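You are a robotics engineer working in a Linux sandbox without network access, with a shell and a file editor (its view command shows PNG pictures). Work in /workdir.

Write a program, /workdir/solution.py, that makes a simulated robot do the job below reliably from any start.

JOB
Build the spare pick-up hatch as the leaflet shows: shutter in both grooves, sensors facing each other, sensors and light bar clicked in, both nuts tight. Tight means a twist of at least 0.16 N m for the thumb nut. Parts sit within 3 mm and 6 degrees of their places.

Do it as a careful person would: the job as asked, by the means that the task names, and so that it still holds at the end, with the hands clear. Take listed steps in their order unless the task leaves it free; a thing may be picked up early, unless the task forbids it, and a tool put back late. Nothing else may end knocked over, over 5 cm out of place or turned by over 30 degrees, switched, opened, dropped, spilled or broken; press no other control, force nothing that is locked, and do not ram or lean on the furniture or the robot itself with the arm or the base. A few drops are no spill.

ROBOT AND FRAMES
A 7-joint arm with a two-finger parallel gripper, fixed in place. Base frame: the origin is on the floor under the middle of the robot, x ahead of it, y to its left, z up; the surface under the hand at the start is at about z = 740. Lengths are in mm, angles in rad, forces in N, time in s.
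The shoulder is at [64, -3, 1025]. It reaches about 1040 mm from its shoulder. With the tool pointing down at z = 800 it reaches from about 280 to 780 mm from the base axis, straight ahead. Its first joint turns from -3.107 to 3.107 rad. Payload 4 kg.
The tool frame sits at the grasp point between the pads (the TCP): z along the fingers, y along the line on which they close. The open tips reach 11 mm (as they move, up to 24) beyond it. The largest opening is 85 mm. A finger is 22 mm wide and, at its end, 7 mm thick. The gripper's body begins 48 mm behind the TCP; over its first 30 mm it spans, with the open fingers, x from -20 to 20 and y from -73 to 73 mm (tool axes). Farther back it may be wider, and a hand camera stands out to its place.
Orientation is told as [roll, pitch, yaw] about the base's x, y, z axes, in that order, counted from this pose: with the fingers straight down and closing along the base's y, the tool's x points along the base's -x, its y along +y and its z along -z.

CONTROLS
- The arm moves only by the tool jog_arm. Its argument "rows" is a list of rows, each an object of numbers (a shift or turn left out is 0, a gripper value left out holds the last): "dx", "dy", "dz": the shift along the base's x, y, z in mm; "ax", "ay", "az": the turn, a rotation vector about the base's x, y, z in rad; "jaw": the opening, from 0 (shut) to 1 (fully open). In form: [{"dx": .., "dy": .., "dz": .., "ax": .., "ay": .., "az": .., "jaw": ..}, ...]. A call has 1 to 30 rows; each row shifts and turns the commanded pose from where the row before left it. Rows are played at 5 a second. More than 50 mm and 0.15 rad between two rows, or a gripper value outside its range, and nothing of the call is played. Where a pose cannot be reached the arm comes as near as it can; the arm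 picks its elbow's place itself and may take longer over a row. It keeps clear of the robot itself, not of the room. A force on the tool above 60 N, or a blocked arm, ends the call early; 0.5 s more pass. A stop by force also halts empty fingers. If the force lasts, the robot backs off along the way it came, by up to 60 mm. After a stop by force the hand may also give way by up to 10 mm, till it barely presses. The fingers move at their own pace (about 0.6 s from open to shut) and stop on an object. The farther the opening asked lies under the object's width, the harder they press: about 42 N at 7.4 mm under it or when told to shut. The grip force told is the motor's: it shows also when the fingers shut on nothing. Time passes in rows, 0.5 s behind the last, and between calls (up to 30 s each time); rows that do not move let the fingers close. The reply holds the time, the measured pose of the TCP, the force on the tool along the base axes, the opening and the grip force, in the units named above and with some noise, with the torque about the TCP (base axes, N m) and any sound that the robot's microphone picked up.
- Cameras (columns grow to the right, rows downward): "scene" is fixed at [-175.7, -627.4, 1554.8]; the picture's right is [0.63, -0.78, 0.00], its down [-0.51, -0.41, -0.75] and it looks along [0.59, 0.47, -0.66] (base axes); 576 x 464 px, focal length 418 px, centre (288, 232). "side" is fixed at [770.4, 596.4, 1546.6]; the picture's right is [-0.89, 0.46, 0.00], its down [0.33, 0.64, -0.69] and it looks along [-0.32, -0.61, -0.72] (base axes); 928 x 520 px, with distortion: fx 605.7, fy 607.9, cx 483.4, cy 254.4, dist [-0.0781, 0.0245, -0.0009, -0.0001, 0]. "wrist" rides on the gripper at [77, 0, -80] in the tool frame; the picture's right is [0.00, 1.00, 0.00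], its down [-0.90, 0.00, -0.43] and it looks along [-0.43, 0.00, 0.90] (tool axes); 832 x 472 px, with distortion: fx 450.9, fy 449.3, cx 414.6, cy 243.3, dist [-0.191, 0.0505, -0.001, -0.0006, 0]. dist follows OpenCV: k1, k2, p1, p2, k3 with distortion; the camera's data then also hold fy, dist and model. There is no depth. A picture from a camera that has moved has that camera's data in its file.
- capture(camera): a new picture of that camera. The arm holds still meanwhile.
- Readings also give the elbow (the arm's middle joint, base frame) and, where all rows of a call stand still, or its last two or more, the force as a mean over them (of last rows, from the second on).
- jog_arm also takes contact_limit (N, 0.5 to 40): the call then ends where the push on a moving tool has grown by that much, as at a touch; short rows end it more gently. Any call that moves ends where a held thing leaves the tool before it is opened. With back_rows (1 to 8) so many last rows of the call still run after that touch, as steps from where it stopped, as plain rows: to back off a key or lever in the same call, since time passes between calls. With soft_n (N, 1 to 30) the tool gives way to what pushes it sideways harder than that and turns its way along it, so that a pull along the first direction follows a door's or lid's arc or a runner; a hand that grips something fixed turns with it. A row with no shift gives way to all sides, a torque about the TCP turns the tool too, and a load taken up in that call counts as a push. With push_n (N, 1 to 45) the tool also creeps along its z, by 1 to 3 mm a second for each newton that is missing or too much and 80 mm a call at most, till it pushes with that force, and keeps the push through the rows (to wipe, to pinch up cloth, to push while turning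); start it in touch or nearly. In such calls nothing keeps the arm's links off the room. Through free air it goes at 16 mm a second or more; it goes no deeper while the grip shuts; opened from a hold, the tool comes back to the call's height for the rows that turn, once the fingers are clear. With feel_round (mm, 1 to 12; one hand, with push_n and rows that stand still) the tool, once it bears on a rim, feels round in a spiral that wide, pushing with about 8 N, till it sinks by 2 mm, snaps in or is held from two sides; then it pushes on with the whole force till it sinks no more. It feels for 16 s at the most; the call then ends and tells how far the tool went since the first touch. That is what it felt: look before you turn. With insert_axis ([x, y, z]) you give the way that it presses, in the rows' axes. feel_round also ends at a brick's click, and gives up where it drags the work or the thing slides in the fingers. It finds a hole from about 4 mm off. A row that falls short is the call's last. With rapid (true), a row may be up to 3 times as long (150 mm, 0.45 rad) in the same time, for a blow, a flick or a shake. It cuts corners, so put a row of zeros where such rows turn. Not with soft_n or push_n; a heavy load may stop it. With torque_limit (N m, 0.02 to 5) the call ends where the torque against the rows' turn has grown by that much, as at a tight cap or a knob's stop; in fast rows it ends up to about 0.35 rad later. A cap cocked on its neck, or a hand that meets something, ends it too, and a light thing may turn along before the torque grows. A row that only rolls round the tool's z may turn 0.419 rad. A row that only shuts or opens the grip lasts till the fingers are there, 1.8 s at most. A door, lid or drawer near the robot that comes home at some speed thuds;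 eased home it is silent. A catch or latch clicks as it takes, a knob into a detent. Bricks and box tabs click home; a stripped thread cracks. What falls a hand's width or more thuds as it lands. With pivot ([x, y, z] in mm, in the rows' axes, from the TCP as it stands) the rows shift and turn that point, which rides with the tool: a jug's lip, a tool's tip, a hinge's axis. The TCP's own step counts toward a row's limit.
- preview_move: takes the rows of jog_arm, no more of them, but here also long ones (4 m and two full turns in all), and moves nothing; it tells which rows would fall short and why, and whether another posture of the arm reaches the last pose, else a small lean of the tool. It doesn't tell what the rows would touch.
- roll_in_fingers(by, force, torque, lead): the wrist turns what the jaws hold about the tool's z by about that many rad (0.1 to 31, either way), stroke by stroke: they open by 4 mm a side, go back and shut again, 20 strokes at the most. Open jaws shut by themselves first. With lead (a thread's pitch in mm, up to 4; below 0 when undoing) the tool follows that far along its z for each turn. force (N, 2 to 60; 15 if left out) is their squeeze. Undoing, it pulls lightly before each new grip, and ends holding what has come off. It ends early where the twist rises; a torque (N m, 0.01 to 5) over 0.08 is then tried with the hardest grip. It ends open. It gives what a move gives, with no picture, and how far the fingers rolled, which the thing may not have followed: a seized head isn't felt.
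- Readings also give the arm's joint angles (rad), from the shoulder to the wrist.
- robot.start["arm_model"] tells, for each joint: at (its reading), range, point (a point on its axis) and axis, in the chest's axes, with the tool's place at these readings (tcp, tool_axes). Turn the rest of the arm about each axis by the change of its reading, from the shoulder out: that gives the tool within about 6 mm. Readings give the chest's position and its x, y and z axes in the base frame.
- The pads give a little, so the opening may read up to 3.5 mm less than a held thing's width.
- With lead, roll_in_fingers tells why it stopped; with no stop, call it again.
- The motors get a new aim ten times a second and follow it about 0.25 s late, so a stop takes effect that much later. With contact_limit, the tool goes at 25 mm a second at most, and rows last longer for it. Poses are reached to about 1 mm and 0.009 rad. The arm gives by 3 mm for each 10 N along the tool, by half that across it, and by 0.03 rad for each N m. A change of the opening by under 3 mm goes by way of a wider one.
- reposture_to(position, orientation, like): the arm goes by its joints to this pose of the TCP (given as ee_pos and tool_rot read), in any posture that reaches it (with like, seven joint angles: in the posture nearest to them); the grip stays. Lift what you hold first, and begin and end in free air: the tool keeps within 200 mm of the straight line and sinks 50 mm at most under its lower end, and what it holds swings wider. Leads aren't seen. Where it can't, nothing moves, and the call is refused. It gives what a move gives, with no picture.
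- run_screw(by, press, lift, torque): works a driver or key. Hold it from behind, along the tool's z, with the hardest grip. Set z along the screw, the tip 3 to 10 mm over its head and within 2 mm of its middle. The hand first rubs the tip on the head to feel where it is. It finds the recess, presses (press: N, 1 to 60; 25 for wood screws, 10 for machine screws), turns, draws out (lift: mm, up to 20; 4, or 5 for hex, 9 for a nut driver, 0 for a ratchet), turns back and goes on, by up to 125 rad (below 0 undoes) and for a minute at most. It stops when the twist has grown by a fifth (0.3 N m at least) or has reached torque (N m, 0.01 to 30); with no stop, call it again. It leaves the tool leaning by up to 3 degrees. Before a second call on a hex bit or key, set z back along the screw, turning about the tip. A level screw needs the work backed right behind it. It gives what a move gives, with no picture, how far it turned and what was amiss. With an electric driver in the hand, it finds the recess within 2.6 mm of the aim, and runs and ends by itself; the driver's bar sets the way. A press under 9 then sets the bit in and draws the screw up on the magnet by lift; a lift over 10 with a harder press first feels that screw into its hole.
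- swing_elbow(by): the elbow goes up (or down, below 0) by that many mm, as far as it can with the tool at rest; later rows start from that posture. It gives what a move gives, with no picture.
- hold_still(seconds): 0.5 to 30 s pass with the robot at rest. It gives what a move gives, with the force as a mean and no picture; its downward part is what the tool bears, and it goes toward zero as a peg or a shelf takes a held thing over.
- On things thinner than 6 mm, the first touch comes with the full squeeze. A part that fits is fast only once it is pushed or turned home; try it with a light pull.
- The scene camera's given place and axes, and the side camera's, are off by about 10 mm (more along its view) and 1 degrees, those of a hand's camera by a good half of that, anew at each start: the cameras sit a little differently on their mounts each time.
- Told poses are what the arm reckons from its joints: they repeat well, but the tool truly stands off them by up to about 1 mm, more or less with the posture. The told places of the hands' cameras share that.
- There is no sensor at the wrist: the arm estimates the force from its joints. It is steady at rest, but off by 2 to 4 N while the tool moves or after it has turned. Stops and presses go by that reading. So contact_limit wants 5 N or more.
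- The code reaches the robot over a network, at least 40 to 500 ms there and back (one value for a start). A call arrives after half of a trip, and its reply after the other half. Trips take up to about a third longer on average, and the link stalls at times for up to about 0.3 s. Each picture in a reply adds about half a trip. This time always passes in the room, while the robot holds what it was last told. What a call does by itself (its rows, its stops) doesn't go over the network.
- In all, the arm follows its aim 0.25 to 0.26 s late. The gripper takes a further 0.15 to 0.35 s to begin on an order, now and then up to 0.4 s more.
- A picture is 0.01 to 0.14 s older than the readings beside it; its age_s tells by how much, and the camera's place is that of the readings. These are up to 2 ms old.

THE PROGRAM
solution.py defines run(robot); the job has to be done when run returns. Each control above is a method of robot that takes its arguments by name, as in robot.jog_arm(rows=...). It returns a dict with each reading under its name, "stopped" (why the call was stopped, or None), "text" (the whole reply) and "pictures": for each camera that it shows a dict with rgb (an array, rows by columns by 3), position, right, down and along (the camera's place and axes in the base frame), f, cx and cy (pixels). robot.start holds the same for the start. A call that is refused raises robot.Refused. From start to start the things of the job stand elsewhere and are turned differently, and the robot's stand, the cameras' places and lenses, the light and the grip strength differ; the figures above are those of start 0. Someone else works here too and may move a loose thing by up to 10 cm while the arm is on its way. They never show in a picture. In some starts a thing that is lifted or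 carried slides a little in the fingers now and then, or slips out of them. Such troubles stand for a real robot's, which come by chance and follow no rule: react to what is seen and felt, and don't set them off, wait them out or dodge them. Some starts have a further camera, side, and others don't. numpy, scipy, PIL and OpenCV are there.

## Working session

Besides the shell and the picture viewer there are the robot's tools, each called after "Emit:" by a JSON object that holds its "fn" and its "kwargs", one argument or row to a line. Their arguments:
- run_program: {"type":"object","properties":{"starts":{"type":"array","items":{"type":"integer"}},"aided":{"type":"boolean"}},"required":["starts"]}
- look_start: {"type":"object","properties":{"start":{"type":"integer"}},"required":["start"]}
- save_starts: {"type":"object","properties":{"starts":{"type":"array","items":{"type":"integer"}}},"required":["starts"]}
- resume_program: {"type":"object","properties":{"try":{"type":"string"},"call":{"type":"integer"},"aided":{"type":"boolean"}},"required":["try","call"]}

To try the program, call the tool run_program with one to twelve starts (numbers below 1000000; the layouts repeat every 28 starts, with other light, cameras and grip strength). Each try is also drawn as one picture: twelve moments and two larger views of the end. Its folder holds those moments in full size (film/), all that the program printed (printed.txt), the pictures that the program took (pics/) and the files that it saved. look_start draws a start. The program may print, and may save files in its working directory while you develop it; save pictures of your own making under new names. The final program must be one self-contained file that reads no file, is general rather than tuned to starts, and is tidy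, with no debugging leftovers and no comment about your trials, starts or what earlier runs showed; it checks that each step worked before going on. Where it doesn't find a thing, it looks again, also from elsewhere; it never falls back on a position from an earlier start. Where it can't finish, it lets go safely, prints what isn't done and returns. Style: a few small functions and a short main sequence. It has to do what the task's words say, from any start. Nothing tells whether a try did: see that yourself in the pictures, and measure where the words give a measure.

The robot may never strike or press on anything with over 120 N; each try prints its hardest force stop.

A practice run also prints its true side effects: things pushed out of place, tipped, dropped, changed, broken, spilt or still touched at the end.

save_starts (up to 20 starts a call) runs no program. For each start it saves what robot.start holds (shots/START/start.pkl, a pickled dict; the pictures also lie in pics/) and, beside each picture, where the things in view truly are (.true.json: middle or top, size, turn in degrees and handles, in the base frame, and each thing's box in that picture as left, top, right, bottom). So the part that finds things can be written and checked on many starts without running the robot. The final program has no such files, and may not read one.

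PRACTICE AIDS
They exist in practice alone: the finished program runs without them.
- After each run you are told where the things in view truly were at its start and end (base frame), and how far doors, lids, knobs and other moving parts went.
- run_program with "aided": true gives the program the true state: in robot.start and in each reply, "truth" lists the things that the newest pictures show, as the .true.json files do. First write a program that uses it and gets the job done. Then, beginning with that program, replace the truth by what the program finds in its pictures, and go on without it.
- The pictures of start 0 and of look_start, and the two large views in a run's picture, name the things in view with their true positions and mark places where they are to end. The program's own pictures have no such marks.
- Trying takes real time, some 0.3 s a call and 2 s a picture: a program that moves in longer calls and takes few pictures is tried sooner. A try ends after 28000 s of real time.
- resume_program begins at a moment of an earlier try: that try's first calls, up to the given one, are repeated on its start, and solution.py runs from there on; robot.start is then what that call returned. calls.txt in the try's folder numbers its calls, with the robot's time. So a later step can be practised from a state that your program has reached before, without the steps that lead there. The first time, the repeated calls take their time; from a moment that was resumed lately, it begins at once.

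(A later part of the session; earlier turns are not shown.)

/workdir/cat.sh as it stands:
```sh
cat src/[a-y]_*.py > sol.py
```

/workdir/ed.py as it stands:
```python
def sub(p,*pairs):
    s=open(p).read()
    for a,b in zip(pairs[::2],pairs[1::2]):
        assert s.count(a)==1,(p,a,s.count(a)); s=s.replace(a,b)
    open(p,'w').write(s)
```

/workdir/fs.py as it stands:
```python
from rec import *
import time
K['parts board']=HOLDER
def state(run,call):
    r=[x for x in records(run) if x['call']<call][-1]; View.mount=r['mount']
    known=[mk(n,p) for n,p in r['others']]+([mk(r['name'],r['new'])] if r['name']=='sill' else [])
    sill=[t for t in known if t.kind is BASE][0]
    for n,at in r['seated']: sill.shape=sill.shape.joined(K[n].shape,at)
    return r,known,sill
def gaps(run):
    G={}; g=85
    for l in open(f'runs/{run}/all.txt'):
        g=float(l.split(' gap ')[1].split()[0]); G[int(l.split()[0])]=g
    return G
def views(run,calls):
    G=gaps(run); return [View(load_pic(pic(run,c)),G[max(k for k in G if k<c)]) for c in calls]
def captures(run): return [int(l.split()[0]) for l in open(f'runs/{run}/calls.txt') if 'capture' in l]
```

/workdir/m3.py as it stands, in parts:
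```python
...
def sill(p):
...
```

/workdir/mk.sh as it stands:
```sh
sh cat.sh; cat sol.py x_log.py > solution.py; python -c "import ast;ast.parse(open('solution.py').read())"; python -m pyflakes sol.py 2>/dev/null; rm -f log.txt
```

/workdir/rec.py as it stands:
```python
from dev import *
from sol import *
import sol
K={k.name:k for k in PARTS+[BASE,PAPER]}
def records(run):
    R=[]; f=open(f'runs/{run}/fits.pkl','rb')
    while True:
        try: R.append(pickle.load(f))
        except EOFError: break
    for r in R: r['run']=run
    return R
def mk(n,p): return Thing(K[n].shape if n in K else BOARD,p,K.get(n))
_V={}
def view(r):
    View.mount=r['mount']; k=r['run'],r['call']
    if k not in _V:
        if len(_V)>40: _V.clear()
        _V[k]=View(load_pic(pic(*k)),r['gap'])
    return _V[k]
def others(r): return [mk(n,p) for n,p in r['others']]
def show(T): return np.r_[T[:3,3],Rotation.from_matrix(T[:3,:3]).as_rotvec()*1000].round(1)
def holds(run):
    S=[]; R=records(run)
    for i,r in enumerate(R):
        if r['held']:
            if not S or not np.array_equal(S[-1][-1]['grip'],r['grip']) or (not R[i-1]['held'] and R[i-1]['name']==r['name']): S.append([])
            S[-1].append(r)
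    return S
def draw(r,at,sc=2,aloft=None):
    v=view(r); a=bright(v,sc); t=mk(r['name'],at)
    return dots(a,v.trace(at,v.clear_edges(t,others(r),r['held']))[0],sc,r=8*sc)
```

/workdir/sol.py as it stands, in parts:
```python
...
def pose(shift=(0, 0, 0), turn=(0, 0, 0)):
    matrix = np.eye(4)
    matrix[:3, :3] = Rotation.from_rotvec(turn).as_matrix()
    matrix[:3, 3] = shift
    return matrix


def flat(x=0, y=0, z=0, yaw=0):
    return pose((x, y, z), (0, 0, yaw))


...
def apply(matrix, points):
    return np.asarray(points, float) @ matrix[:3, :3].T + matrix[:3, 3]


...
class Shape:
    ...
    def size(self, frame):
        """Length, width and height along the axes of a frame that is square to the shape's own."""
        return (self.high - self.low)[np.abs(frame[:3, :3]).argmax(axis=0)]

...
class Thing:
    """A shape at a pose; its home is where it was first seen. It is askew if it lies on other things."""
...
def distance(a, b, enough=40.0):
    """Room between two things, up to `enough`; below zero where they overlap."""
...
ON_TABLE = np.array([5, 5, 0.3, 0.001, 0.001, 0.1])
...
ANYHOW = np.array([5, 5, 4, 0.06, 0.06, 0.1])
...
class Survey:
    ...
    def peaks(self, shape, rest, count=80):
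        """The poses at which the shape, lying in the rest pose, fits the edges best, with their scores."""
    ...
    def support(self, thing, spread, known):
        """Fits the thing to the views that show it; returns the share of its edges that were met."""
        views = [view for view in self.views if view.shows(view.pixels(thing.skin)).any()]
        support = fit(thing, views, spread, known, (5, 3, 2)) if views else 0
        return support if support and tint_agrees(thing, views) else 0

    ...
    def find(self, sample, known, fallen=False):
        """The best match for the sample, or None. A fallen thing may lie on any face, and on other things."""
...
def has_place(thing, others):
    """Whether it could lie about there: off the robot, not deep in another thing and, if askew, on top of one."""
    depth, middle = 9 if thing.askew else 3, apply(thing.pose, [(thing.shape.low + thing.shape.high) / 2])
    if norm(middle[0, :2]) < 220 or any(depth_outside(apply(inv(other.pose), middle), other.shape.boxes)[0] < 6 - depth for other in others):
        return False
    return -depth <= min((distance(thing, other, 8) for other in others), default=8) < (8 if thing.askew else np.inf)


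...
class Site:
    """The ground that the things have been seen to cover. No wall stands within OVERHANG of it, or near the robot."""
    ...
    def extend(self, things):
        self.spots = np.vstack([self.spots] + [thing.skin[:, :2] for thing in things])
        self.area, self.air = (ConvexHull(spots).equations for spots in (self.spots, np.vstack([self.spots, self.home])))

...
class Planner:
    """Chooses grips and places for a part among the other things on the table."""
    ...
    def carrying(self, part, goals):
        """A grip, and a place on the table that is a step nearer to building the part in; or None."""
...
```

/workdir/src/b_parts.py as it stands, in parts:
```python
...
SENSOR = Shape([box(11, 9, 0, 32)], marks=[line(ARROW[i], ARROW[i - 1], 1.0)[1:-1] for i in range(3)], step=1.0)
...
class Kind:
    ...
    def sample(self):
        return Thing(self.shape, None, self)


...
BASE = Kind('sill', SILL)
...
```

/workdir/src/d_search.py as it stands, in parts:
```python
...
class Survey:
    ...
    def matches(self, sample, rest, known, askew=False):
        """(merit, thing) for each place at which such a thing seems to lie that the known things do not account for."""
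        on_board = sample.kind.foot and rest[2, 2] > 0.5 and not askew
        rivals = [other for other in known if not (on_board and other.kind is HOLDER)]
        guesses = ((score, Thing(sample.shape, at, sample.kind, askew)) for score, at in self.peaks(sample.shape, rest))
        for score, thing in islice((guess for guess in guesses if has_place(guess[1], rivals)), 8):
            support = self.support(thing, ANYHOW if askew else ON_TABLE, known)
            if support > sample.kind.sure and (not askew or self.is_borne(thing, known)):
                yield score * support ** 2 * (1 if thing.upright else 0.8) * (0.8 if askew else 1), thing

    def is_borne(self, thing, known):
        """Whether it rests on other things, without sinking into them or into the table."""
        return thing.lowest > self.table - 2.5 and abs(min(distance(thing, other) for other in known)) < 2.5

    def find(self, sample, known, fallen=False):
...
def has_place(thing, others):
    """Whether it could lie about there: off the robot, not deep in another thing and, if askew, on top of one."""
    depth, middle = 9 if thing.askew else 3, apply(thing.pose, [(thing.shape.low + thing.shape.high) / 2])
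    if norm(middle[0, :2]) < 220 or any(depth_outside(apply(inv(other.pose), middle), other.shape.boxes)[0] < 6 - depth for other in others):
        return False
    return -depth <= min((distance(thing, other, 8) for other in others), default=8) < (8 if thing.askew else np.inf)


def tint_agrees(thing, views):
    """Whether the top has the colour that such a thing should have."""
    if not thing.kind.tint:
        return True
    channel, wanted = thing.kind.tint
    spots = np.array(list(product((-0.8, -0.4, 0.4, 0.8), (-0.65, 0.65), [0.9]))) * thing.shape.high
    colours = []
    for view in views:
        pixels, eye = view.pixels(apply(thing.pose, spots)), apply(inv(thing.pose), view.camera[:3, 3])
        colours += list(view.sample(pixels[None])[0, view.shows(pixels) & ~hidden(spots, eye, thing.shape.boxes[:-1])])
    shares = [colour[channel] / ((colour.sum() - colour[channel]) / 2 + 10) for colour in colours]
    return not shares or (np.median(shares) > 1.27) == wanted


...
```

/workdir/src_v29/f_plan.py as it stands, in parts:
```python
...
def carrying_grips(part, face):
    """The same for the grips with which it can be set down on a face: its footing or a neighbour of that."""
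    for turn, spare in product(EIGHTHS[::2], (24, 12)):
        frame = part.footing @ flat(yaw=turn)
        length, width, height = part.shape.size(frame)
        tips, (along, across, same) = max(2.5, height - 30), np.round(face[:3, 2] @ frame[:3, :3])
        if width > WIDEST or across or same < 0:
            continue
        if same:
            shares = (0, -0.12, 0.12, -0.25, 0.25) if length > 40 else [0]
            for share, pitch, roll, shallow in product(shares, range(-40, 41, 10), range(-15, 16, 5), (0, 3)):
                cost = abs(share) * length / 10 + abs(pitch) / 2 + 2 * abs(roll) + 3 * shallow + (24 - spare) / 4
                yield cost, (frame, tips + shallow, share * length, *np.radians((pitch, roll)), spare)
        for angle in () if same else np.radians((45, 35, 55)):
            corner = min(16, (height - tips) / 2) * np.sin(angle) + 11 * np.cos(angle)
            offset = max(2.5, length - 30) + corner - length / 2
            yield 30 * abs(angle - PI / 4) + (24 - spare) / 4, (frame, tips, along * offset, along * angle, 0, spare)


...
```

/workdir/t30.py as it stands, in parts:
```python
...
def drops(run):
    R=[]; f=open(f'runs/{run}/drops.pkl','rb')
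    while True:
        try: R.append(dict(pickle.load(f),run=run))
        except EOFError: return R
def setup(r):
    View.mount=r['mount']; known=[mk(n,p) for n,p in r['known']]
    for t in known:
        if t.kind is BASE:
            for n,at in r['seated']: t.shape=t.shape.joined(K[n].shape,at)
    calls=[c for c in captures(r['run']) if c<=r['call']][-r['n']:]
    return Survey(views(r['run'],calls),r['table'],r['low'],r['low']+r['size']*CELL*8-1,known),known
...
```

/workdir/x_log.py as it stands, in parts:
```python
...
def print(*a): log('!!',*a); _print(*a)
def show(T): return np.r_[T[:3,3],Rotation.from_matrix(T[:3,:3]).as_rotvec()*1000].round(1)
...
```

View /workdir/v/a.png

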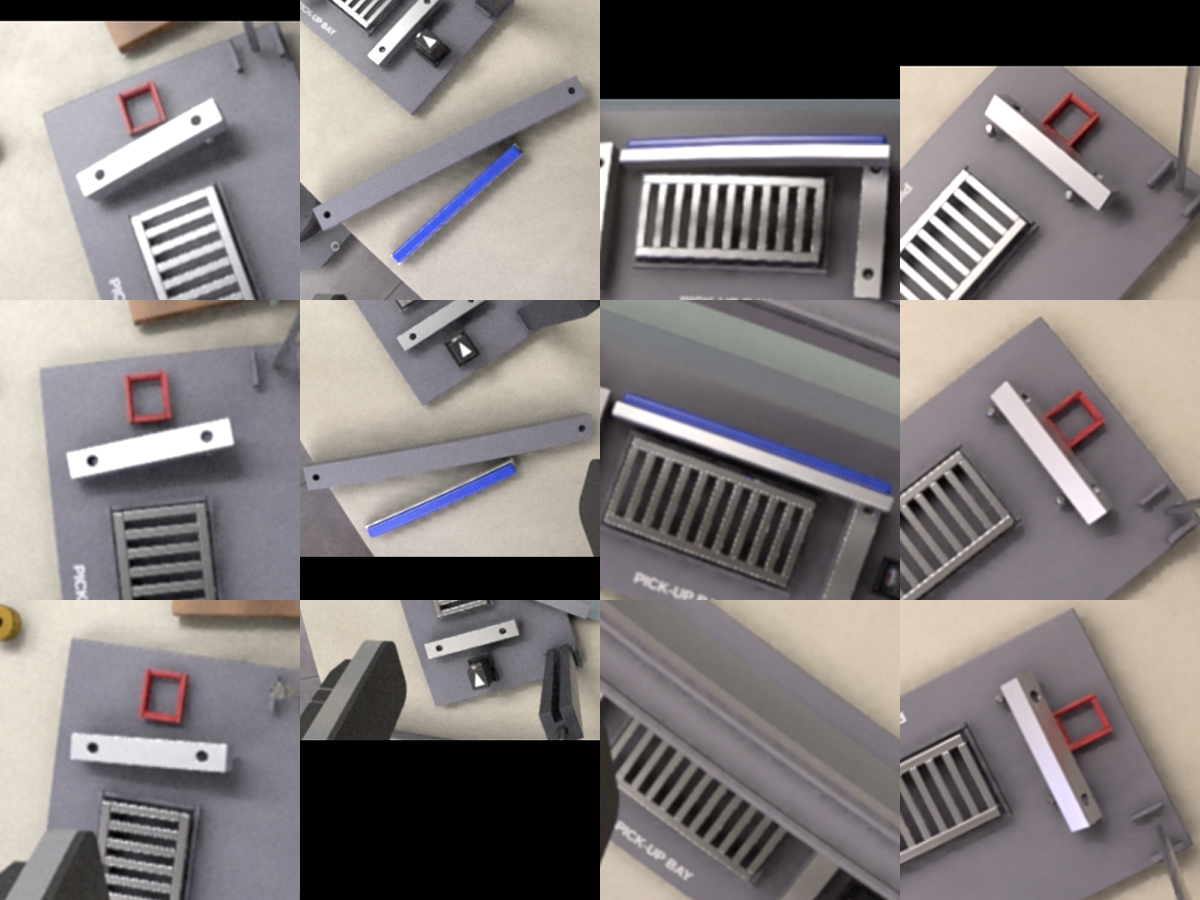

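```bash
cd /workdir && cat > t32.py <<'E'
from t30 import *
run,call=sys.argv[1],int(sys.argv[2])
r=[x for x in drops('028_start'+run) if x['call']==call][0]; S,known=setup(r); c=np.array(r['truth'][0][0]); sample=K[r['name']].sample(); print(r['truth'])
for (i,face),h in product(enumerate(sample.shape.faces),(0,8,15)):
    _,w,tall=sample.shape.size(face)
    if tall>=2*w: continue
    P=S.peaks(sample.shape,flat(z=h)@inv(face)); n=0
    for k,(sc,p) in enumerate(P):
        t=Thing(sample.shape,p,sample.kind,h>0); ok=has_place(t,known); n+=ok; mid=apply(p,(t.shape.low+t.shape.high)/2)
        if norm((mid-c)[:2])<25:
            sup=S.support(t,ANYHOW if h else ON_TABLE,known); mid2=apply(t.pose,(t.shape.low+t.shape.high)/2)
            print('face',i,'h',h,'rank',k,n,f'score {sc:.2f}',mid.round(),'place',ok,f'sup {sup:.2f}',mid2.round(),'tilt',round(np.degrees(np.arccos(t.pose[2,2]))),'dist',round(min(distance(t,o) for o in known),1),'low',round(t.lowest-S.table,1))
E
(timeout 570 python t32.py 41 85 > o1.txt; timeout 570 python t32.py 33 793 >> o1.txt) &  (timeout 570 python t32.py 55 761 > o2.txt;  timeout 570 python t32.py 50 82 >> o2.txt); wait; cat o1.txt o2.txt
```

```text
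[([428.0, 27.0, 766.0], 7), ([624.0, -499.0, 747.0], 0)]
face 0 h 0 rank 0 0 score 0.35 [432.  13. 747.] place False sup 0.41 [432.  13. 747.] tilt 0 dist -5.5 low -0.0
face 0 h 0 rank 3 0 score 0.27 [423.  27. 747.] place False sup 0.41 [423.  27. 747.] tilt 0 dist -5.5 low 0.0
face 0 h 0 rank 4 0 score 0.25 [414.  10. 747.] place False sup 0.39 [413.  12. 747.] tilt 0 dist -5.4 low -0.1
face 0 h 0 rank 5 0 score 0.23 [430.  22. 747.] place False sup 0.35 [430.  23. 747.] tilt 0 dist -5.5 low -0.0
face 0 h 0 rank 27 3 score 0.17 [405.  25. 747.] place False sup 0.23 [405.  25. 747.] tilt 0 dist -5.5 low 0.0
face 0 h 8 rank 0 1 score 0.44 [426.  28. 755.] place True sup 0.96 [428.  27. 766.] tilt 7 dist -6.8 low 13.2
face 0 h 8 rank 1 2 score 0.37 [433.  12. 755.] place True sup 0.37 [434.  12. 755.] tilt 2 dist -5.3 low 6.8
face 0 h 8 rank 2 3 score 0.30 [417.  27. 755.] place True sup 0.62 [417.  26. 765.] tilt 7 dist -6.8 low 11.9
face 0 h 8 rank 3 4 score 0.28 [415.  10. 755.] place True sup 0.30 [415.  11. 752.] tilt 2 dist -5.8 low 3.3
face 0 h 8 rank 6 7 score 0.28 [436.  30. 755.] place True sup 0.51 [439.  29. 766.] tilt 4 dist -6.8 low 15.3
face 0 h 8 rank 7 8 score 0.27 [408.  27. 755.] place True sup 0.63 [410.  25. 764.] tilt 6 dist -6.9 low 11.8
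face 0 h 8 rank 29 29 score 0.17 [424.   3. 755.] place True sup 0.35 [423.   3. 755.] tilt 3 dist -6.5 low 5.3
face 0 h 8 rank 72 61 score 0.13 [415.  43. 755.] place True sup 0.35 [415.  41. 761.] tilt 5 dist -4.4 low 11.4
face 0 h 8 rank 76 65 score 0.13 [409.  43. 755.] place True sup 0.33 [411.  41. 762.] tilt 6 dist -3.6 low 11.7
face 0 h 15 rank 0 1 score 0.58 [427.  28. 762.] place True sup 0.96 [428.  27. 766.] tilt 7 dist -6.9 low 13.4
face 0 h 15 rank 1 2 score 0.38 [417.  27. 762.] place True sup 0.63 [417.  26. 765.] tilt 7 dist -6.9 low 12.3
face 0 h 15 rank 2 3 score 0.36 [436.  28. 762.] place True sup 0.50 [438.  28. 768.] tilt 6 dist -6.8 low 15.4
face 0 h 15 rank 3 4 score 0.35 [408.  25. 762.] place True sup 0.63 [410.  25. 764.] tilt 6 dist -7.1 low 12.1
face 0 h 15 rank 4 5 score 0.34 [432.  10. 762.] place True sup 0.35 [432.  12. 761.] tilt 5 dist -1.9 low 11.2
face 0 h 15 rank 5 6 score 0.29 [445.  30. 762.] place True sup 0.54 [446.  29. 769.] tilt 5 dist -0.6 low 16.6
face 0 h 15 rank 12 11 score 0.22 [438.  21. 762.] place True sup 0.32 [440.  20. 763.] tilt 1 dist -7.0 low 16.0
face 0 h 15 rank 41 33 score 0.17 [409.  42. 762.] place True sup 0.30 [410.  41. 764.] tilt 6 dist -1.3 low 12.1
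face 1 h 0 rank 0 0 score 0.50 [432.  13. 748.] place False sup 0.57 [433.  13. 748.] tilt 90 dist -5.8 low -0.1
face 1 h 0 rank 3 0 score 0.34 [424.  28. 748.] place False sup 0.32 [425.  28. 748.] tilt 90 dist -5.9 low 0.0
face 1 h 8 rank 0 1 score 0.53 [426.  28. 756.] place True sup 0.66 [428.  27. 765.] tilt 90 dist -6.3 low 13.0
face 1 h 8 rank 1 2 score 0.52 [433.  12. 756.] place True sup 0.48 [434.  12. 757.] tilt 93 dist -6.0 low 5.7
face 1 h 8 rank 3 4 score 0.34 [415.  10. 756.] place True sup 0.42 [415.  10. 754.] tilt 92 dist -6.0 low 6.0
face 1 h 8 rank 5 6 score 0.32 [417.  27. 756.] place True sup 0.55 [416.  26. 764.] tilt 90 dist -6.9 low 12.9
face 1 h 8 rank 6 7 score 0.31 [436.  30. 756.] place True sup 0.48 [439.  30. 763.] tilt 90 dist -5.9 low 15.2
face 1 h 8 rank 8 9 score 0.30 [408.  27. 756.] place True sup 0.54 [410.  25. 763.] tilt 89 dist -6.7 low 12.5
face 1 h 8 rank 10 11 score 0.27 [444.  31. 756.] place True sup 0.45 [445.  31. 763.] tilt 88 dist -1.7 low 13.9
face 1 h 15 rank 0 1 score 0.65 [427.  28. 763.] place True sup 0.79 [428.  28. 767.] tilt 97 dist -6.3 low 13.8
face 1 h 15 rank 1 2 score 0.48 [433.  12. 763.] place True sup 0.55 [434.  13. 764.] tilt 90 dist -3.7 low 14.2
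face 1 h 15 rank 2 3 score 0.41 [417.  27. 763.] place True sup 0.57 [416.  26. 767.] tilt 90 dist -6.8 low 13.9
face 1 h 15 rank 3 4 score 0.40 [408.  25. 763.] place True sup 0.57 [410.  25. 765.] tilt 90 dist -6.7 low 14.1
face 1 h 15 rank 4 5 score 0.34 [445.  31. 763.] place True sup 0.53 [446.  30. 767.] tilt 95 dist -1.5 low 17.4
face 1 h 15 rank 14 13 score 0.24 [427.  43. 763.] place True sup 0.30 [426.  43. 765.] tilt 91 dist -2.0 low 13.3
face 1 h 15 rank 56 47 score 0.19 [414.  42. 763.] place True sup 0.37 [415.  41. 764.] tilt 89 dist -3.2 low 15.2
face 4 h 0 rank 0 0 score 0.50 [432.  13. 748.] place False sup 0.57 [433.  13. 748.] tilt 90 dist -5.8 low -0.1
face 4 h 0 rank 3 0 score 0.34 [424.  28. 748.] place False sup 0.31 [425.  28. 748.] tilt 90 dist -5.9 low 0.0
face 4 h 8 rank 0 1 score 0.53 [426.  28. 756.] place True sup 0.79 [428.  27. 766.] tilt 90 dist -6.8 low 12.9
face 4 h 8 rank 1 2 score 0.52 [433.  12. 756.] place True sup 0.47 [434.  12. 754.] tilt 87 dist -6.0 low 5.8
face 4 h 8 rank 3 4 score 0.34 [415.  10. 756.] place True sup 0.45 [413.  11. 750.] tilt 89 dist -5.7 low 0.3
face 4 h 8 rank 5 6 score 0.32 [417.  27. 756.] place True sup 0.53 [416.  25. 764.] tilt 90 dist -7.1 low 11.9
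face 4 h 8 rank 6 7 score 0.31 [436.  30. 756.] place True sup 0.53 [440.  29. 765.] tilt 90 dist -6.5 low 15.6
face 4 h 8 rank 8 9 score 0.30 [408.  27. 756.] place True sup 0.53 [410.  25. 763.] tilt 90 dist -7.1 low 12.6
face 4 h 8 rank 10 11 score 0.27 [444.  31. 756.] place True sup 0.53 [445.  31. 763.] tilt 87 dist -1.6 low 14.6
face 4 h 15 rank 0 1 score 0.65 [427.  28. 763.] place True sup 0.77 [428.  28. 767.] tilt 83 dist -6.4 low 13.5
face 4 h 15 rank 1 2 score 0.48 [433.  12. 763.] place True sup 0.51 [434.  13. 765.] tilt 90 dist -3.6 low 14.6
face 4 h 15 rank 2 3 score 0.41 [417.  27. 763.] place True sup 0.53 [416.  25. 765.] tilt 90 dist -7.3 low 12.5
face 4 h 15 rank 3 4 score 0.40 [408.  25. 763.] place True sup 0.52 [410.  25. 765.] tilt 84 dist -6.5 low 13.1
face 4 h 15 rank 4 5 score 0.34 [445.  31. 763.] place True sup 0.49 [445.  30. 766.] tilt 88 dist -1.7 low 17.2
face 4 h 15 rank 14 13 score 0.24 [427.  43. 763.] place True sup 0.31 [426.  43. 765.] tilt 89 dist -2.2 low 12.4
face 4 h 15 rank 56 47 score 0.19 [414.  42. 763.] place True sup 0.37 [415.  41. 763.] tilt 94 dist -2.7 low 10.2
face 5 h 0 rank 0 0 score 0.51 [432.  13. 747.] place False sup 0.56 [433.  13. 747.] tilt 180 dist -5.4 low -0.0
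face 5 h 0 rank 3 0 score 0.35 [424.  28. 747.] place False sup 0.35 [424.  29. 747.] tilt 180 dist -5.5 low -0.0
face 5 h 0 rank 14 2 score 0.24 [411.  25. 747.] place False sup 0.44 [412.  25. 747.] tilt 180 dist -5.5 low 0.1
face 5 h 8 rank 0 1 score 0.58 [426.  28. 755.] place True sup 0.93 [428.  27. 766.] tilt 174 dist -6.9 low 13.4
face 5 h 8 rank 1 2 score 0.53 [433.  12. 755.] place True sup 0.47 [434.  12. 756.] tilt 177 dist -5.4 low 6.8
face 5 h 8 rank 2 3 score 0.36 [417.  27. 755.] place True sup 0.74 [416.  26. 764.] tilt 173 dist -6.8 low 11.6
face 5 h 8 rank 3 4 score 0.34 [436.  30. 755.] place True sup 0.66 [440.  29. 767.] tilt 175 dist -6.5 low 15.9
face 5 h 8 rank 6 7 score 0.32 [408.  25. 755.] place True sup 0.72 [410.  25. 764.] tilt 174 dist -6.9 low 11.9
face 5 h 8 rank 7 8 score 0.29 [444.  30. 755.] place True sup 0.50 [446.  29. 766.] tilt 179 dist -3.8 low 17.7
face 5 h 8 rank 44 40 score 0.19 [427.  45. 755.] place True sup 0.46 [426.  42. 764.] tilt 173 dist -3.0 low 12.3
face 5 h 15 rank 0 1 score 0.69 [427.  28. 762.] place True sup 0.92 [428.  27. 767.] tilt 174 dist -7.2 low 13.8
face 5 h 15 rank 1 2 score 0.49 [433.  12. 762.] place True sup 0.49 [434.  13. 764.] tilt 178 dist -4.1 low 15.0
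face 5 h 15 rank 2 3 score 0.45 [417.  27. 762.] place True sup 0.74 [417.  26. 765.] tilt 173 dist -6.9 low 12.1
face 5 h 15 rank 3 4 score 0.42 [408.  25. 762.] place True sup 0.73 [410.  25. 764.] tilt 174 dist -7.1 low 12.1
face 5 h 15 rank 4 5 score 0.36 [445.  30. 762.] place True sup 0.64 [446.  29. 768.] tilt 175 dist -0.6 low 16.8
face 5 h 15 rank 16 13 score 0.23 [427.  43. 762.] place True sup 0.38 [426.  43. 765.] tilt 174 dist -1.9 low 12.8
[([395.0, 413.0, 768.0], 90)]
face 0 h 0 rank 0 0 score 0.39 [382. 412. 749.] place False sup 0.00 [383. 413. 749.] tilt 0 dist -5.3 low 0.0
face 0 h 8 rank 0 1 score 0.38 [391. 415. 757.] place True sup 0.00 [390. 416. 754.] tilt 4 dist -6.0 low -0.7
face 0 h 15 rank 0 1 score 0.37 [394. 412. 764.] place True sup 0.00 [395. 413. 763.] tilt 4 dist -4.9 low 7.3
face 1 h 0 rank 0 0 score 0.43 [385. 412. 748.] place False sup 0.00 [385. 412. 748.] tilt 90 dist -5.2 low -0.1
face 1 h 8 rank 0 1 score 0.40 [391. 415. 756.] place True sup 0.00 [395. 414. 767.] tilt 90 dist -3.1 low 12.2
face 1 h 15 rank 0 1 score 0.41 [394. 415. 763.] place True sup 0.00 [395. 414. 767.] tilt 90 dist -3.1 low 12.5
face 4 h 0 rank 0 0 score 0.44 [385. 412. 748.] place False sup 0.00 [385. 412. 748.] tilt 90 dist -5.2 low -0.1
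face 4 h 8 rank 0 1 score 0.40 [382. 409. 756.] place True sup 0.00 [385. 411. 757.] tilt 89 dist -6.0 low 2.5
face 4 h 15 rank 0 1 score 0.41 [388. 412. 763.] place True sup 0.00 [389. 411. 767.] tilt 90 dist -3.1 low 12.5
face 5 h 0 rank 0 0 score 0.40 [385. 412. 749.] place False sup 0.00 [384. 411. 749.] tilt 180 dist -5.5 low 0.0
face 5 h 8 rank 0 1 score 0.40 [391. 415. 757.] place True sup 0.76 [393. 415. 762.] tilt 176 dist -4.5 low 8.1
face 5 h 15 rank 0 1 score 0.40 [394. 415. 764.] place True sup 0.00 [393. 415. 762.] tilt 177 dist -5.3 low 7.8
[([572.0, 27.0, 751.0], 180)]
face 0 h 0 rank 0 0 score 0.21 [568.  26. 752.] place False sup 0.34 [569.  25. 752.] tilt 0 dist -4.8 low 0.4
face 0 h 0 rank 5 0 score 0.17 [553.  17. 752.] place False sup 0.29 [555.  17. 752.] tilt 0 dist -6.5 low 0.3
face 0 h 0 rank 11 1 score 0.14 [562.  50. 752.] place True sup 0.31 [562.  48. 752.] tilt 0 dist 17.0 low 0.1
face 0 h 0 rank 13 1 score 0.14 [577.   5. 752.] place False sup 0.30 [576.   5. 752.] tilt 0 dist -9.0 low 0.0
face 0 h 8 rank 0 1 score 0.20 [571.  26. 760.] place True sup 0.68 [570.  25. 757.] tilt 1 dist -3.6 low 5.3
face 0 h 8 rank 9 10 score 0.14 [562.  41. 760.] place True sup 0.27 [563.  41. 761.] tilt 1 dist 3.4 low 6.0
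face 0 h 15 rank 2 3 score 0.18 [574.  26. 767.] place True sup 0.46 [571.  25. 765.] tilt 3 dist -0.1 low 5.4
face 1 h 0 rank 3 1 score 0.24 [571.  29. 753.] place False sup 0.42 [571.  27. 753.] tilt 90 dist -3.3 low 0.1
face 1 h 0 rank 19 11 score 0.19 [553.  20. 753.] place True sup 0.36 [555.  20. 753.] tilt 90 dist -2.6 low 0.0
face 1 h 8 rank 6 6 score 0.23 [571.  32. 761.] place True sup 0.42 [574.  31. 765.] tilt 91 dist 1.6 low 11.0
face 1 h 8 rank 19 15 score 0.19 [550.  20. 761.] place True sup 0.39 [551.  21. 765.] tilt 91 dist 1.7 low 11.0
face 1 h 8 rank 21 17 score 0.18 [589.  38. 761.] place True sup 0.38 [587.  38. 765.] tilt 91 dist 1.7 low 10.7
face 1 h 15 rank 8 8 score 0.22 [577.  26. 768.] place True sup 0.45 [578.  28. 768.] tilt 94 dist -0.7 low 14.1
face 1 h 15 rank 11 11 score 0.20 [565.  20. 768.] place True sup 0.42 [566.  21. 768.] tilt 88 dist 0.1 low 13.9
face 4 h 0 rank 2 2 score 0.24 [571.  29. 753.] place True sup 0.40 [571.  27. 753.] tilt 90 dist -2.2 low 0.0
face 4 h 0 rank 18 13 score 0.19 [553.  20. 753.] place True sup 0.36 [555.  20. 753.] tilt 90 dist -2.4 low -0.0
face 4 h 8 rank 5 5 score 0.23 [583.   5. 761.] place True sup 0.31 [582.   3. 761.] tilt 97 dist -7.4 low 3.6
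face 4 h 8 rank 7 7 score 0.23 [571.  32. 761.] place True sup 0.32 [574.  32. 761.] tilt 92 dist 0.3 low -1.0
face 4 h 8 rank 22 19 score 0.18 [589.  38. 761.] place True sup 0.40 [587.  38. 765.] tilt 91 dist 1.6 low 10.7
face 4 h 15 rank 8 8 score 0.23 [577.  26. 768.] place True sup 0.38 [578.  27. 768.] tilt 90 dist -0.0 low 14.5
face 4 h 15 rank 11 11 score 0.20 [565.  20. 768.] place True sup 0.40 [566.  21. 768.] tilt 88 dist 0.1 low 13.9
face 5 h 0 rank 0 0 score 0.27 [571.  26. 752.] place False sup 0.94 [570.  25. 752.] tilt 180 dist -4.0 low -0.0
face 5 h 0 rank 6 1 score 0.16 [577.   5. 752.] place False sup 0.34 [578.   5. 752.] tilt 180 dist -6.8 low 0.0
face 5 h 8 rank 0 1 score 0.27 [574.  26. 760.] place True sup 0.64 [571.  25. 759.] tilt 174 dist -2.3 low 1.5
face 5 h 15 rank 0 1 score 0.24 [571.  26. 767.] place True sup 0.62 [576.  28. 759.] tilt 173 dist -3.2 low 0.6
[([510.0, 353.0, 764.0], 57), ([669.0, 401.0, 747.0], 0)]
face 0 h 0 rank 0 0 score 0.24 [528. 345. 748.] place False sup 0.38 [527. 346. 748.] tilt 0 dist -5.5 low -0.0
face 0 h 0 rank 1 0 score 0.23 [507. 353. 748.] place False sup 0.50 [508. 353. 748.] tilt 0 dist -5.6 low 0.0
face 0 h 0 rank 5 0 score 0.19 [527. 336. 748.] place False sup 0.29 [526. 336. 748.] tilt 0 dist -5.5 low 0.0
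face 0 h 0 rank 7 0 score 0.18 [491. 359. 748.] place False sup 0.42 [491. 360. 748.] tilt 0 dist -5.5 low -0.0
face 0 h 0 rank 24 0 score 0.16 [519. 335. 748.] place False sup 0.31 [520. 335. 748.] tilt 0 dist -5.6 low 0.0
face 0 h 0 rank 25 0 score 0.16 [533. 357. 748.] place False sup 0.39 [531. 357. 748.] tilt 0 dist -5.5 low -0.0
face 0 h 0 rank 26 0 score 0.15 [500. 336. 748.] place False sup 0.24 [502. 337. 748.] tilt 0 dist -5.5 low -0.0
face 0 h 0 rank 30 1 score 0.15 [509. 338. 748.] place False sup 0.27 [509. 339. 748.] tilt 0 dist -5.5 low -0.0
face 0 h 8 rank 0 1 score 0.33 [509. 350. 756.] place True sup 0.63 [509. 349. 759.] tilt 8 dist -2.6 low 9.6
face 0 h 8 rank 1 2 score 0.26 [519. 345. 756.] place True sup 0.57 [520. 345. 759.] tilt 6 dist -2.6 low 9.6
face 0 h 8 rank 2 3 score 0.26 [528. 344. 756.] place True sup 0.45 [526. 344. 756.] tilt 3 dist -6.0 low 5.5
face 0 h 8 rank 3 4 score 0.23 [491. 357. 756.] place True sup 0.48 [491. 357. 758.] tilt 6 dist -3.4 low 8.7
face 0 h 8 rank 18 19 score 0.16 [507. 338. 756.] place True sup 0.28 [505. 338. 759.] tilt 0 dist -6.3 low 10.9
face 0 h 8 rank 19 20 score 0.16 [500. 335. 756.] place True sup 0.26 [501. 335. 758.] tilt 0 dist -5.7 low 9.8
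face 0 h 8 rank 20 21 score 0.16 [518. 336. 756.] place True sup 0.33 [518. 336. 760.] tilt 2 dist -6.8 low 9.3
face 0 h 8 rank 37 37 score 0.14 [494. 344. 756.] place True sup 0.18 [494. 344. 756.] tilt 3 dist -6.0 low 5.6
face 0 h 8 rank 39 39 score 0.14 [533. 354. 756.] place True sup 0.42 [532. 354. 755.] tilt 1 dist -7.2 low 6.2
face 0 h 8 rank 46 46 score 0.14 [515. 362. 756.] place True sup 0.38 [515. 361. 761.] tilt 2 dist -7.1 low 11.2
face 0 h 15 rank 0 1 score 0.40 [509. 350. 763.] place True sup 0.60 [509. 350. 760.] tilt 6 dist -1.9 low 10.5
face 0 h 15 rank 1 2 score 0.31 [519. 345. 763.] place True sup 0.53 [519. 346. 759.] tilt 4 dist -2.0 low 10.1
face 0 h 15 rank 2 3 score 0.29 [527. 342. 763.] place True sup 0.50 [526. 343. 760.] tilt 5 dist -2.0 low 10.1
face 0 h 15 rank 3 4 score 0.27 [489. 357. 763.] place True sup 0.50 [489. 358. 759.] tilt 7 dist -2.7 low 9.5
face 0 h 15 rank 8 9 score 0.18 [513. 362. 763.] place True sup 0.41 [513. 361. 765.] tilt 4 dist -2.3 low 14.8
face 0 h 15 rank 12 13 score 0.18 [518. 336. 763.] place True sup 0.33 [517. 336. 764.] tilt 2 dist -6.5 low 13.7
face 0 h 15 rank 29 30 score 0.16 [524. 359. 763.] place True sup 0.43 [525. 357. 769.] tilt 0 dist 1.5 low 20.3
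face 0 h 15 rank 41 42 score 0.15 [494. 344. 763.] place True sup 0.21 [494. 344. 766.] tilt 1 dist -3.5 low 16.5
face 0 h 15 rank 61 62 score 0.12 [495. 371. 763.] place True sup 0.41 [495. 369. 769.] tilt 1 dist 1.1 low 19.5
face 1 h 0 rank 0 0 score 0.33 [507. 353. 749.] place False sup 0.66 [508. 353. 749.] tilt 90 dist -5.9 low 0.0
face 1 h 0 rank 1 0 score 0.28 [524. 347. 749.] place False sup 0.60 [524. 346. 749.] tilt 90 dist -5.9 low 0.0
face 1 h 0 rank 9 1 score 0.22 [489. 359. 749.] place False sup 0.51 [487. 360. 749.] tilt 90 dist -5.9 low 0.0
face 1 h 0 rank 22 2 score 0.20 [509. 338. 749.] place False sup 0.27 [509. 339. 749.] tilt 90 dist -5.9 low -0.0
face 1 h 0 rank 28 2 score 0.19 [524. 336. 749.] place False sup 0.28 [523. 337. 749.] tilt 90 dist -5.9 low 0.0
face 1 h 0 rank 33 2 score 0.18 [500. 336. 749.] place False sup 0.23 [501. 337. 749.] tilt 90 dist -5.9 low -0.0
face 1 h 8 rank 0 1 score 0.51 [509. 350. 757.] place True sup 0.78 [509. 350. 760.] tilt 91 dist -1.2 low 11.0
face 1 h 8 rank 1 2 score 0.33 [521. 345. 757.] place True sup 0.62 [522. 345. 760.] tilt 91 dist -1.7 low 10.5
face 1 h 8 rank 2 3 score 0.30 [486. 359. 757.] place True sup 0.62 [488. 358. 760.] tilt 92 dist -2.0 low 10.1
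face 1 h 15 rank 0 1 score 0.63 [509. 350. 764.] place True sup 0.78 [509. 350. 760.] tilt 91 dist -0.9 low 11.4
face 1 h 15 rank 1 2 score 0.40 [519. 345. 764.] place True sup 0.68 [519. 346. 760.] tilt 91 dist -1.0 low 11.1
face 1 h 15 rank 2 3 score 0.36 [489. 357. 764.] place True sup 0.59 [489. 358. 760.] tilt 91 dist -1.1 low 11.0
face 1 h 15 rank 4 5 score 0.28 [513. 362. 764.] place True sup 0.40 [513. 361. 768.] tilt 93 dist -0.3 low 18.6
face 1 h 15 rank 23 24 score 0.20 [530. 356. 764.] place True sup 0.36 [531. 355. 768.] tilt 89 dist -0.2 low 18.7
face 1 h 15 rank 25 26 score 0.20 [524. 359. 764.] place True sup 0.32 [525. 357. 767.] tilt 89 dist -0.4 low 18.1
face 4 h 0 rank 0 0 score 0.33 [507. 353. 749.] place False sup 0.65 [508. 353. 749.] tilt 90 dist -5.9 low 0.0
face 4 h 0 rank 1 0 score 0.28 [524. 347. 749.] place False sup 0.62 [524. 346. 749.] tilt 90 dist -5.9 low 0.0
face 4 h 0 rank 9 1 score 0.22 [489. 359. 749.] place False sup 0.52 [487. 360. 749.] tilt 90 dist -5.9 low 0.0
face 4 h 0 rank 22 2 score 0.20 [509. 338. 749.] place False sup 0.27 [509. 339. 749.] tilt 90 dist -5.9 low -0.0
face 4 h 0 rank 28 2 score 0.19 [524. 336. 749.] place False sup 0.27 [523. 337. 749.] tilt 90 dist -5.9 low 0.0
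face 4 h 0 rank 33 2 score 0.18 [500. 336. 749.] place False sup 0.24 [501. 337. 749.] tilt 90 dist -5.9 low -0.0
face 4 h 8 rank 0 1 score 0.51 [509. 350. 757.] place True sup 0.69 [509. 350. 760.] tilt 92 dist -1.5 low 10.6
face 4 h 8 rank 1 2 score 0.33 [521. 345. 757.] place True sup 0.61 [522. 345. 760.] tilt 95 dist -1.3 low 10.8
face 4 h 8 rank 2 3 score 0.30 [486. 359. 757.] place True sup 0.60 [488. 358. 760.] tilt 89 dist -2.1 low 10.0
face 4 h 15 rank 0 1 score 0.63 [509. 350. 764.] place True sup 0.78 [509. 350. 760.] tilt 90 dist -0.9 low 11.3
face 4 h 15 rank 1 2 score 0.40 [519. 345. 764.] place True sup 0.66 [519. 346. 760.] tilt 90 dist -0.9 low 11.2
face 4 h 15 rank 2 3 score 0.36 [489. 357. 764.] place True sup 0.61 [489. 358. 760.] tilt 89 dist -1.1 low 11.1
face 4 h 15 rank 4 5 score 0.28 [513. 362. 764.] place True sup 0.44 [514. 361. 768.] tilt 86 dist -0.5 low 18.2
face 4 h 15 rank 23 24 score 0.20 [530. 356. 764.] place True sup 0.43 [531. 355. 768.] tilt 92 dist 0.3 low 18.9
face 4 h 15 rank 25 26 score 0.20 [524. 359. 764.] place True sup 0.32 [525. 357. 767.] tilt 90 dist -0.5 low 18.0
face 5 h 0 rank 0 0 score 0.32 [507. 353. 748.] place False sup 0.64 [509. 353. 748.] tilt 180 dist -5.5 low 0.0
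face 5 h 0 rank 1 0 score 0.29 [524. 347. 748.] place False sup 0.58 [524. 347. 748.] tilt 180 dist -5.5 low -0.0
face 5 h 0 rank 10 1 score 0.21 [509. 338. 748.] place False sup 0.29 [509. 339. 748.] tilt 180 dist -5.5 low -0.0
face 5 h 0 rank 11 1 score 0.21 [491. 359. 748.] place False sup 0.60 [488. 362. 748.] tilt 180 dist -5.5 low -0.0
face 5 h 0 rank 23 1 score 0.20 [521. 336. 748.] place False sup 0.31 [520. 337. 748.] tilt 180 dist -5.6 low 0.0
face 5 h 0 rank 30 2 score 0.18 [500. 335. 748.] place False sup 0.23 [501. 335. 748.] tilt 180 dist -5.5 low -0.0
face 5 h 0 rank 66 8 score 0.15 [510. 363. 748.] place False sup 0.28 [510. 362. 748.] tilt 180 dist -5.5 low 0.0
face 5 h 8 rank 0 1 score 0.44 [509. 351. 756.] place True sup 0.76 [509. 349. 759.] tilt 172 dist -2.5 low 9.6
face 5 h 8 rank 1 2 score 0.30 [524. 345. 756.] place True sup 0.63 [523. 344. 758.] tilt 174 dist -4.9 low 7.3
face 5 h 8 rank 2 3 score 0.27 [488. 359. 756.] place True sup 0.65 [488. 358. 759.] tilt 173 dist -2.5 low 9.6
face 5 h 8 rank 6 7 score 0.23 [506. 336. 756.] place True sup 0.28 [505. 337. 759.] tilt 180 dist -7.0 low 10.5
face 5 h 8 rank 53 53 score 0.15 [533. 360. 756.] place True sup 0.38 [532. 361. 754.] tilt 179 dist -6.3 low 4.2
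face 5 h 15 rank 0 1 score 0.56 [509. 350. 763.] place True sup 0.75 [509. 350. 759.] tilt 173 dist -2.2 low 10.0
face 5 h 15 rank 1 2 score 0.34 [519. 345. 763.] place True sup 0.65 [519. 346. 759.] tilt 174 dist -2.2 low 9.9
face 5 h 15 rank 2 3 score 0.32 [489. 357. 763.] place True sup 0.62 [488. 358. 759.] tilt 172 dist -2.6 low 9.6
face 5 h 15 rank 4 5 score 0.26 [515. 362. 763.] place True sup 0.43 [514. 362. 768.] tilt 179 dist 0.9 low 20.0
face 5 h 15 rank 40 41 score 0.18 [524. 359. 763.] place True sup 0.47 [525. 357. 769.] tilt 180 dist 1.3 low 19.9
face 5 h 15 rank 49 50 score 0.17 [530. 356. 763.] place True sup 0.31 [531. 355. 769.] tilt 179 dist 1.6 low 20.4
```

```bash
cd /workdir && python - <<'E'
from ed import sub
sub('src/d_search.py',
"(not askew or self.is_borne(thing, known)):","(not askew or self.is_borne(thing, known, 9 if support > 0.85 else 3.5)):",
'''    def is_borne(self, thing, known):
        """Whether it rests on other things, without sinking into them or into the table."""
        return thing.lowest > self.table - 2.5 and abs(min(distance(thing, other) for other in known)) < 2.5
''','''    def is_borne(self, thing, known, depth):
        """Whether it rests on other things, without sinking into the table or over that depth into them."""
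        return thing.lowest > self.table - 2.5 and -depth < min(distance(thing, other) for other in known) < 2.5
''',
'''    """Whether it could lie about there: off the robot, not deep in another thing and, if askew, on top of one."""
''','''    """Whether it could lie about there: off the robot, not deep in another thing and, if askew, on top of one.

    It may have pushed a loose part a little aside.
    """
''',
"""    return -depth <= min((distance(thing, other, 8) for other in others), default=8) < (8 if thing.askew else np.inf)
""","""    gaps = [distance(thing, other, 8) + 5 * bool(other.kind.seats) for other in others]
    return -depth <= min(gaps, default=8) < (8 if thing.askew else np.inf)
""",
"""    spots = np.array(list(product((-0.8, -0.4, 0.4, 0.8), (-0.65, 0.65), [0.9]))) * thing.shape.high
""","""    sides = (-0.65, 0.65) if thing.upright or thing.shape is SENSOR else [0]
    spots = np.array(list(product((-0.8, -0.4, 0.4, 0.8), sides, [0.9]))) * thing.shape.high
""")
sub('src/f_plan.py',
"shares = (0, -0.12, 0.12, -0.25, 0.25) if length > 40 else [0]","shares = (0, -0.12, 0.12, -0.25, 0.25, -0.35, 0.35) if length > 40 else [0]",
"product(shares, range(-40, 41, 10), range(-15, 16, 5), (0, 3)):","product(shares, range(-40, 41, 10), (0, -5, 5, -10, 10, -15, 15, -25, 25), (0, 3, 6)):")
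E
sh mk.sh; (timeout 570 python t30.py 41:79,85,169,212 55:761,331 > o1.txt &  timeout 570 python t30.py 33:793,818,299,427,612 > o2.txt; wait); cat o1.txt o2.txt
```

```text
start41 79 cup rail (array([428.,  27., 767.]), 6, True) truth ([428.0, 27.0, 766.0], 7) was True 17s
start41 85 cup rail (array([428.,  27., 766.]), 7, True) truth ([428.0, 27.0, 766.0], 7) was None 13s
start41 169 cup rail (array([ 628., -501.,  747.]), 0, False) truth ([627.0, -501.0, 747.0], 0) was False 15s
start41 212 sender (array([428.,  61., 771.]), 2, True) truth ([428.0, 60.0, 770.0], 0) was True 11s
start55 331 receiver (array([381., 236., 765.]), 88, True) truth ([385.0, 238.0, 767.0], 81) was True 10s
start55 761 head bar (array([570.,  25., 752.]), 180, False) truth ([572.0, 27.0, 751.0], 180) was None 40s
start33 299 receiver (array([249., 292., 752.]), 90, False) truth ([249.0, 290.0, 752.0], 81) was False 10s
start33 427 door guide (array([362., 458., 766.]), 90, True) truth ([362.0, 457.0, 765.0], 90) was True 17s
start33 612 head bar (array([526., 202., 753.]), 0, False) truth ([526.0, 200.0, 751.0], 0) was False 39sTraceback (most recent call last):
  File "/workdir/t30.py", line 20, in <module>
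    S,known=setup(r); t0=time.time(); t=S.find(K[r['name']].sample(),known,True)
                                        ~~~~~~^^^^^^^^^^^^^^^^^^^^^^^^^^^^^^^^^^
  File "/workdir/sol.py", line 699, in find
    matches = [match for face, height, askew in rests for match in self.matches(sample, flat(z=height) @ inv(face), known, askew)]
                                                                   ~~~~~~~~~~~~^^^^^^^^^^^^^^^^^^^^^^^^^^^^^^^^^^^^^^^^^^^^^^^^^^
  File "/workdir/sol.py", line 683, in matches
    for score, thing in islice((guess for guess in guesses if has_place(guess[1], rivals)), 8):
                        ~~~~~~^^^^^^^^^^^^^^^^^^^^^^^^^^^^^^^^^^^^^^^^^^^^^^^^^^^^^^^^^^^^^^^^
  File "/workdir/sol.py", line 683, in <genexpr>
    for score, thing in islice((guess for guess in guesses if has_place(guess[1], rivals)), 8):
                                                              ~~~~~~~~~^^^^^^^^^^^^^^^^^^
  File "/workdir/sol.py", line 721, in has_place
    gaps = [distance(thing, other, 8) + 5 * bool(other.kind.seats) for other in others]
                                                 ^^^^^^^^^^^^^^^^
AttributeError: 'NoneType' object has no attribute 'seats'
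```

```bash
cd /workdir && echo "K['junk']=Kind('junk',NUT)" >> fs.py && cat > t33.py <<'E'
from t30 import *
for a in sys.argv[1:]:
    run,c=a.split(':'); r=[x for x in drops('028_start'+run) if x['call']==int(c)][0]
    S,known=setup(r); t=S.find(K[r['name']].sample(),known,True); print(a,t and (apply(t.pose,(t.shape.low+t.shape.high)/2).round(),t.askew),r['truth'],flush=True)
    if not t: continue
    site=Site(); site.extend(known+[t]); sill=[k for k in known if k.kind is BASE][0]; t0=time.time()
    p=Planner(known,r['table'],site).carrying(t,[sill.pose@s for s in t.kind.seats[0]])
    print('  plan',p and (show(p[1]),p[0].approach[:3,2:].T.round(2),p[0].skew),round(time.time()-t0),flush=True)
E
(timeout 570 python t33.py 33:793 33:818 > o1.txt 2>&1 &  timeout 570 python t33.py 50:82 41:85 55:761 > o2.txt 2>&1; wait); cat o1.txt o2.txt
```

```text
33:793 (array([395., 414., 767.]), True) [([395.0, 413.0, 768.0], 90)]
  plan None 40
33:818 (array([395., 414., 768.]), True) [([395.0, 413.0, 768.0], 90)]
  plan None 41
50:82 (array([509., 350., 760.]), True) [([510.0, 353.0, 764.0], 57), ([669.0, 401.0, 747.0], 0)]
  plan (array([  345.3,   294.7,   748.8, -1482.2,  -613.9,   613.9]), array([[  0.  ,   1.  ,   0.  ],
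       [-25.  , -19.15,   7.5 ]]), np.float64(0.0)) 2
41:85 (array([428.,  27., 766.]), True) [([428.0, 27.0, 766.0], 7), ([624.0, -499.0, 747.0], 0)]
  plan (array([610. , 120. , 739.7,   0. ,   0. ,   0. ]), array([[ 0.  ,  0.  , -1.  ],
       [12.  ,  0.  , 27.13]]), np.float64(0.0)) 3
55:761 (array([570.,  25., 752.]), False) [([572.0, 27.0, 751.0], 180)]
  plan (array([  400. ,    90. ,   763.1,  2902.5, -1202.2,     0. ]), array([[  0.  ,   0.  ,   1.  ],
       [-37.2 ,   0.  ,  -3.66]]), np.float64(0.0)) 4
```

```bash
cd /workdir && sh mk.sh
```

```text
(no output)
```

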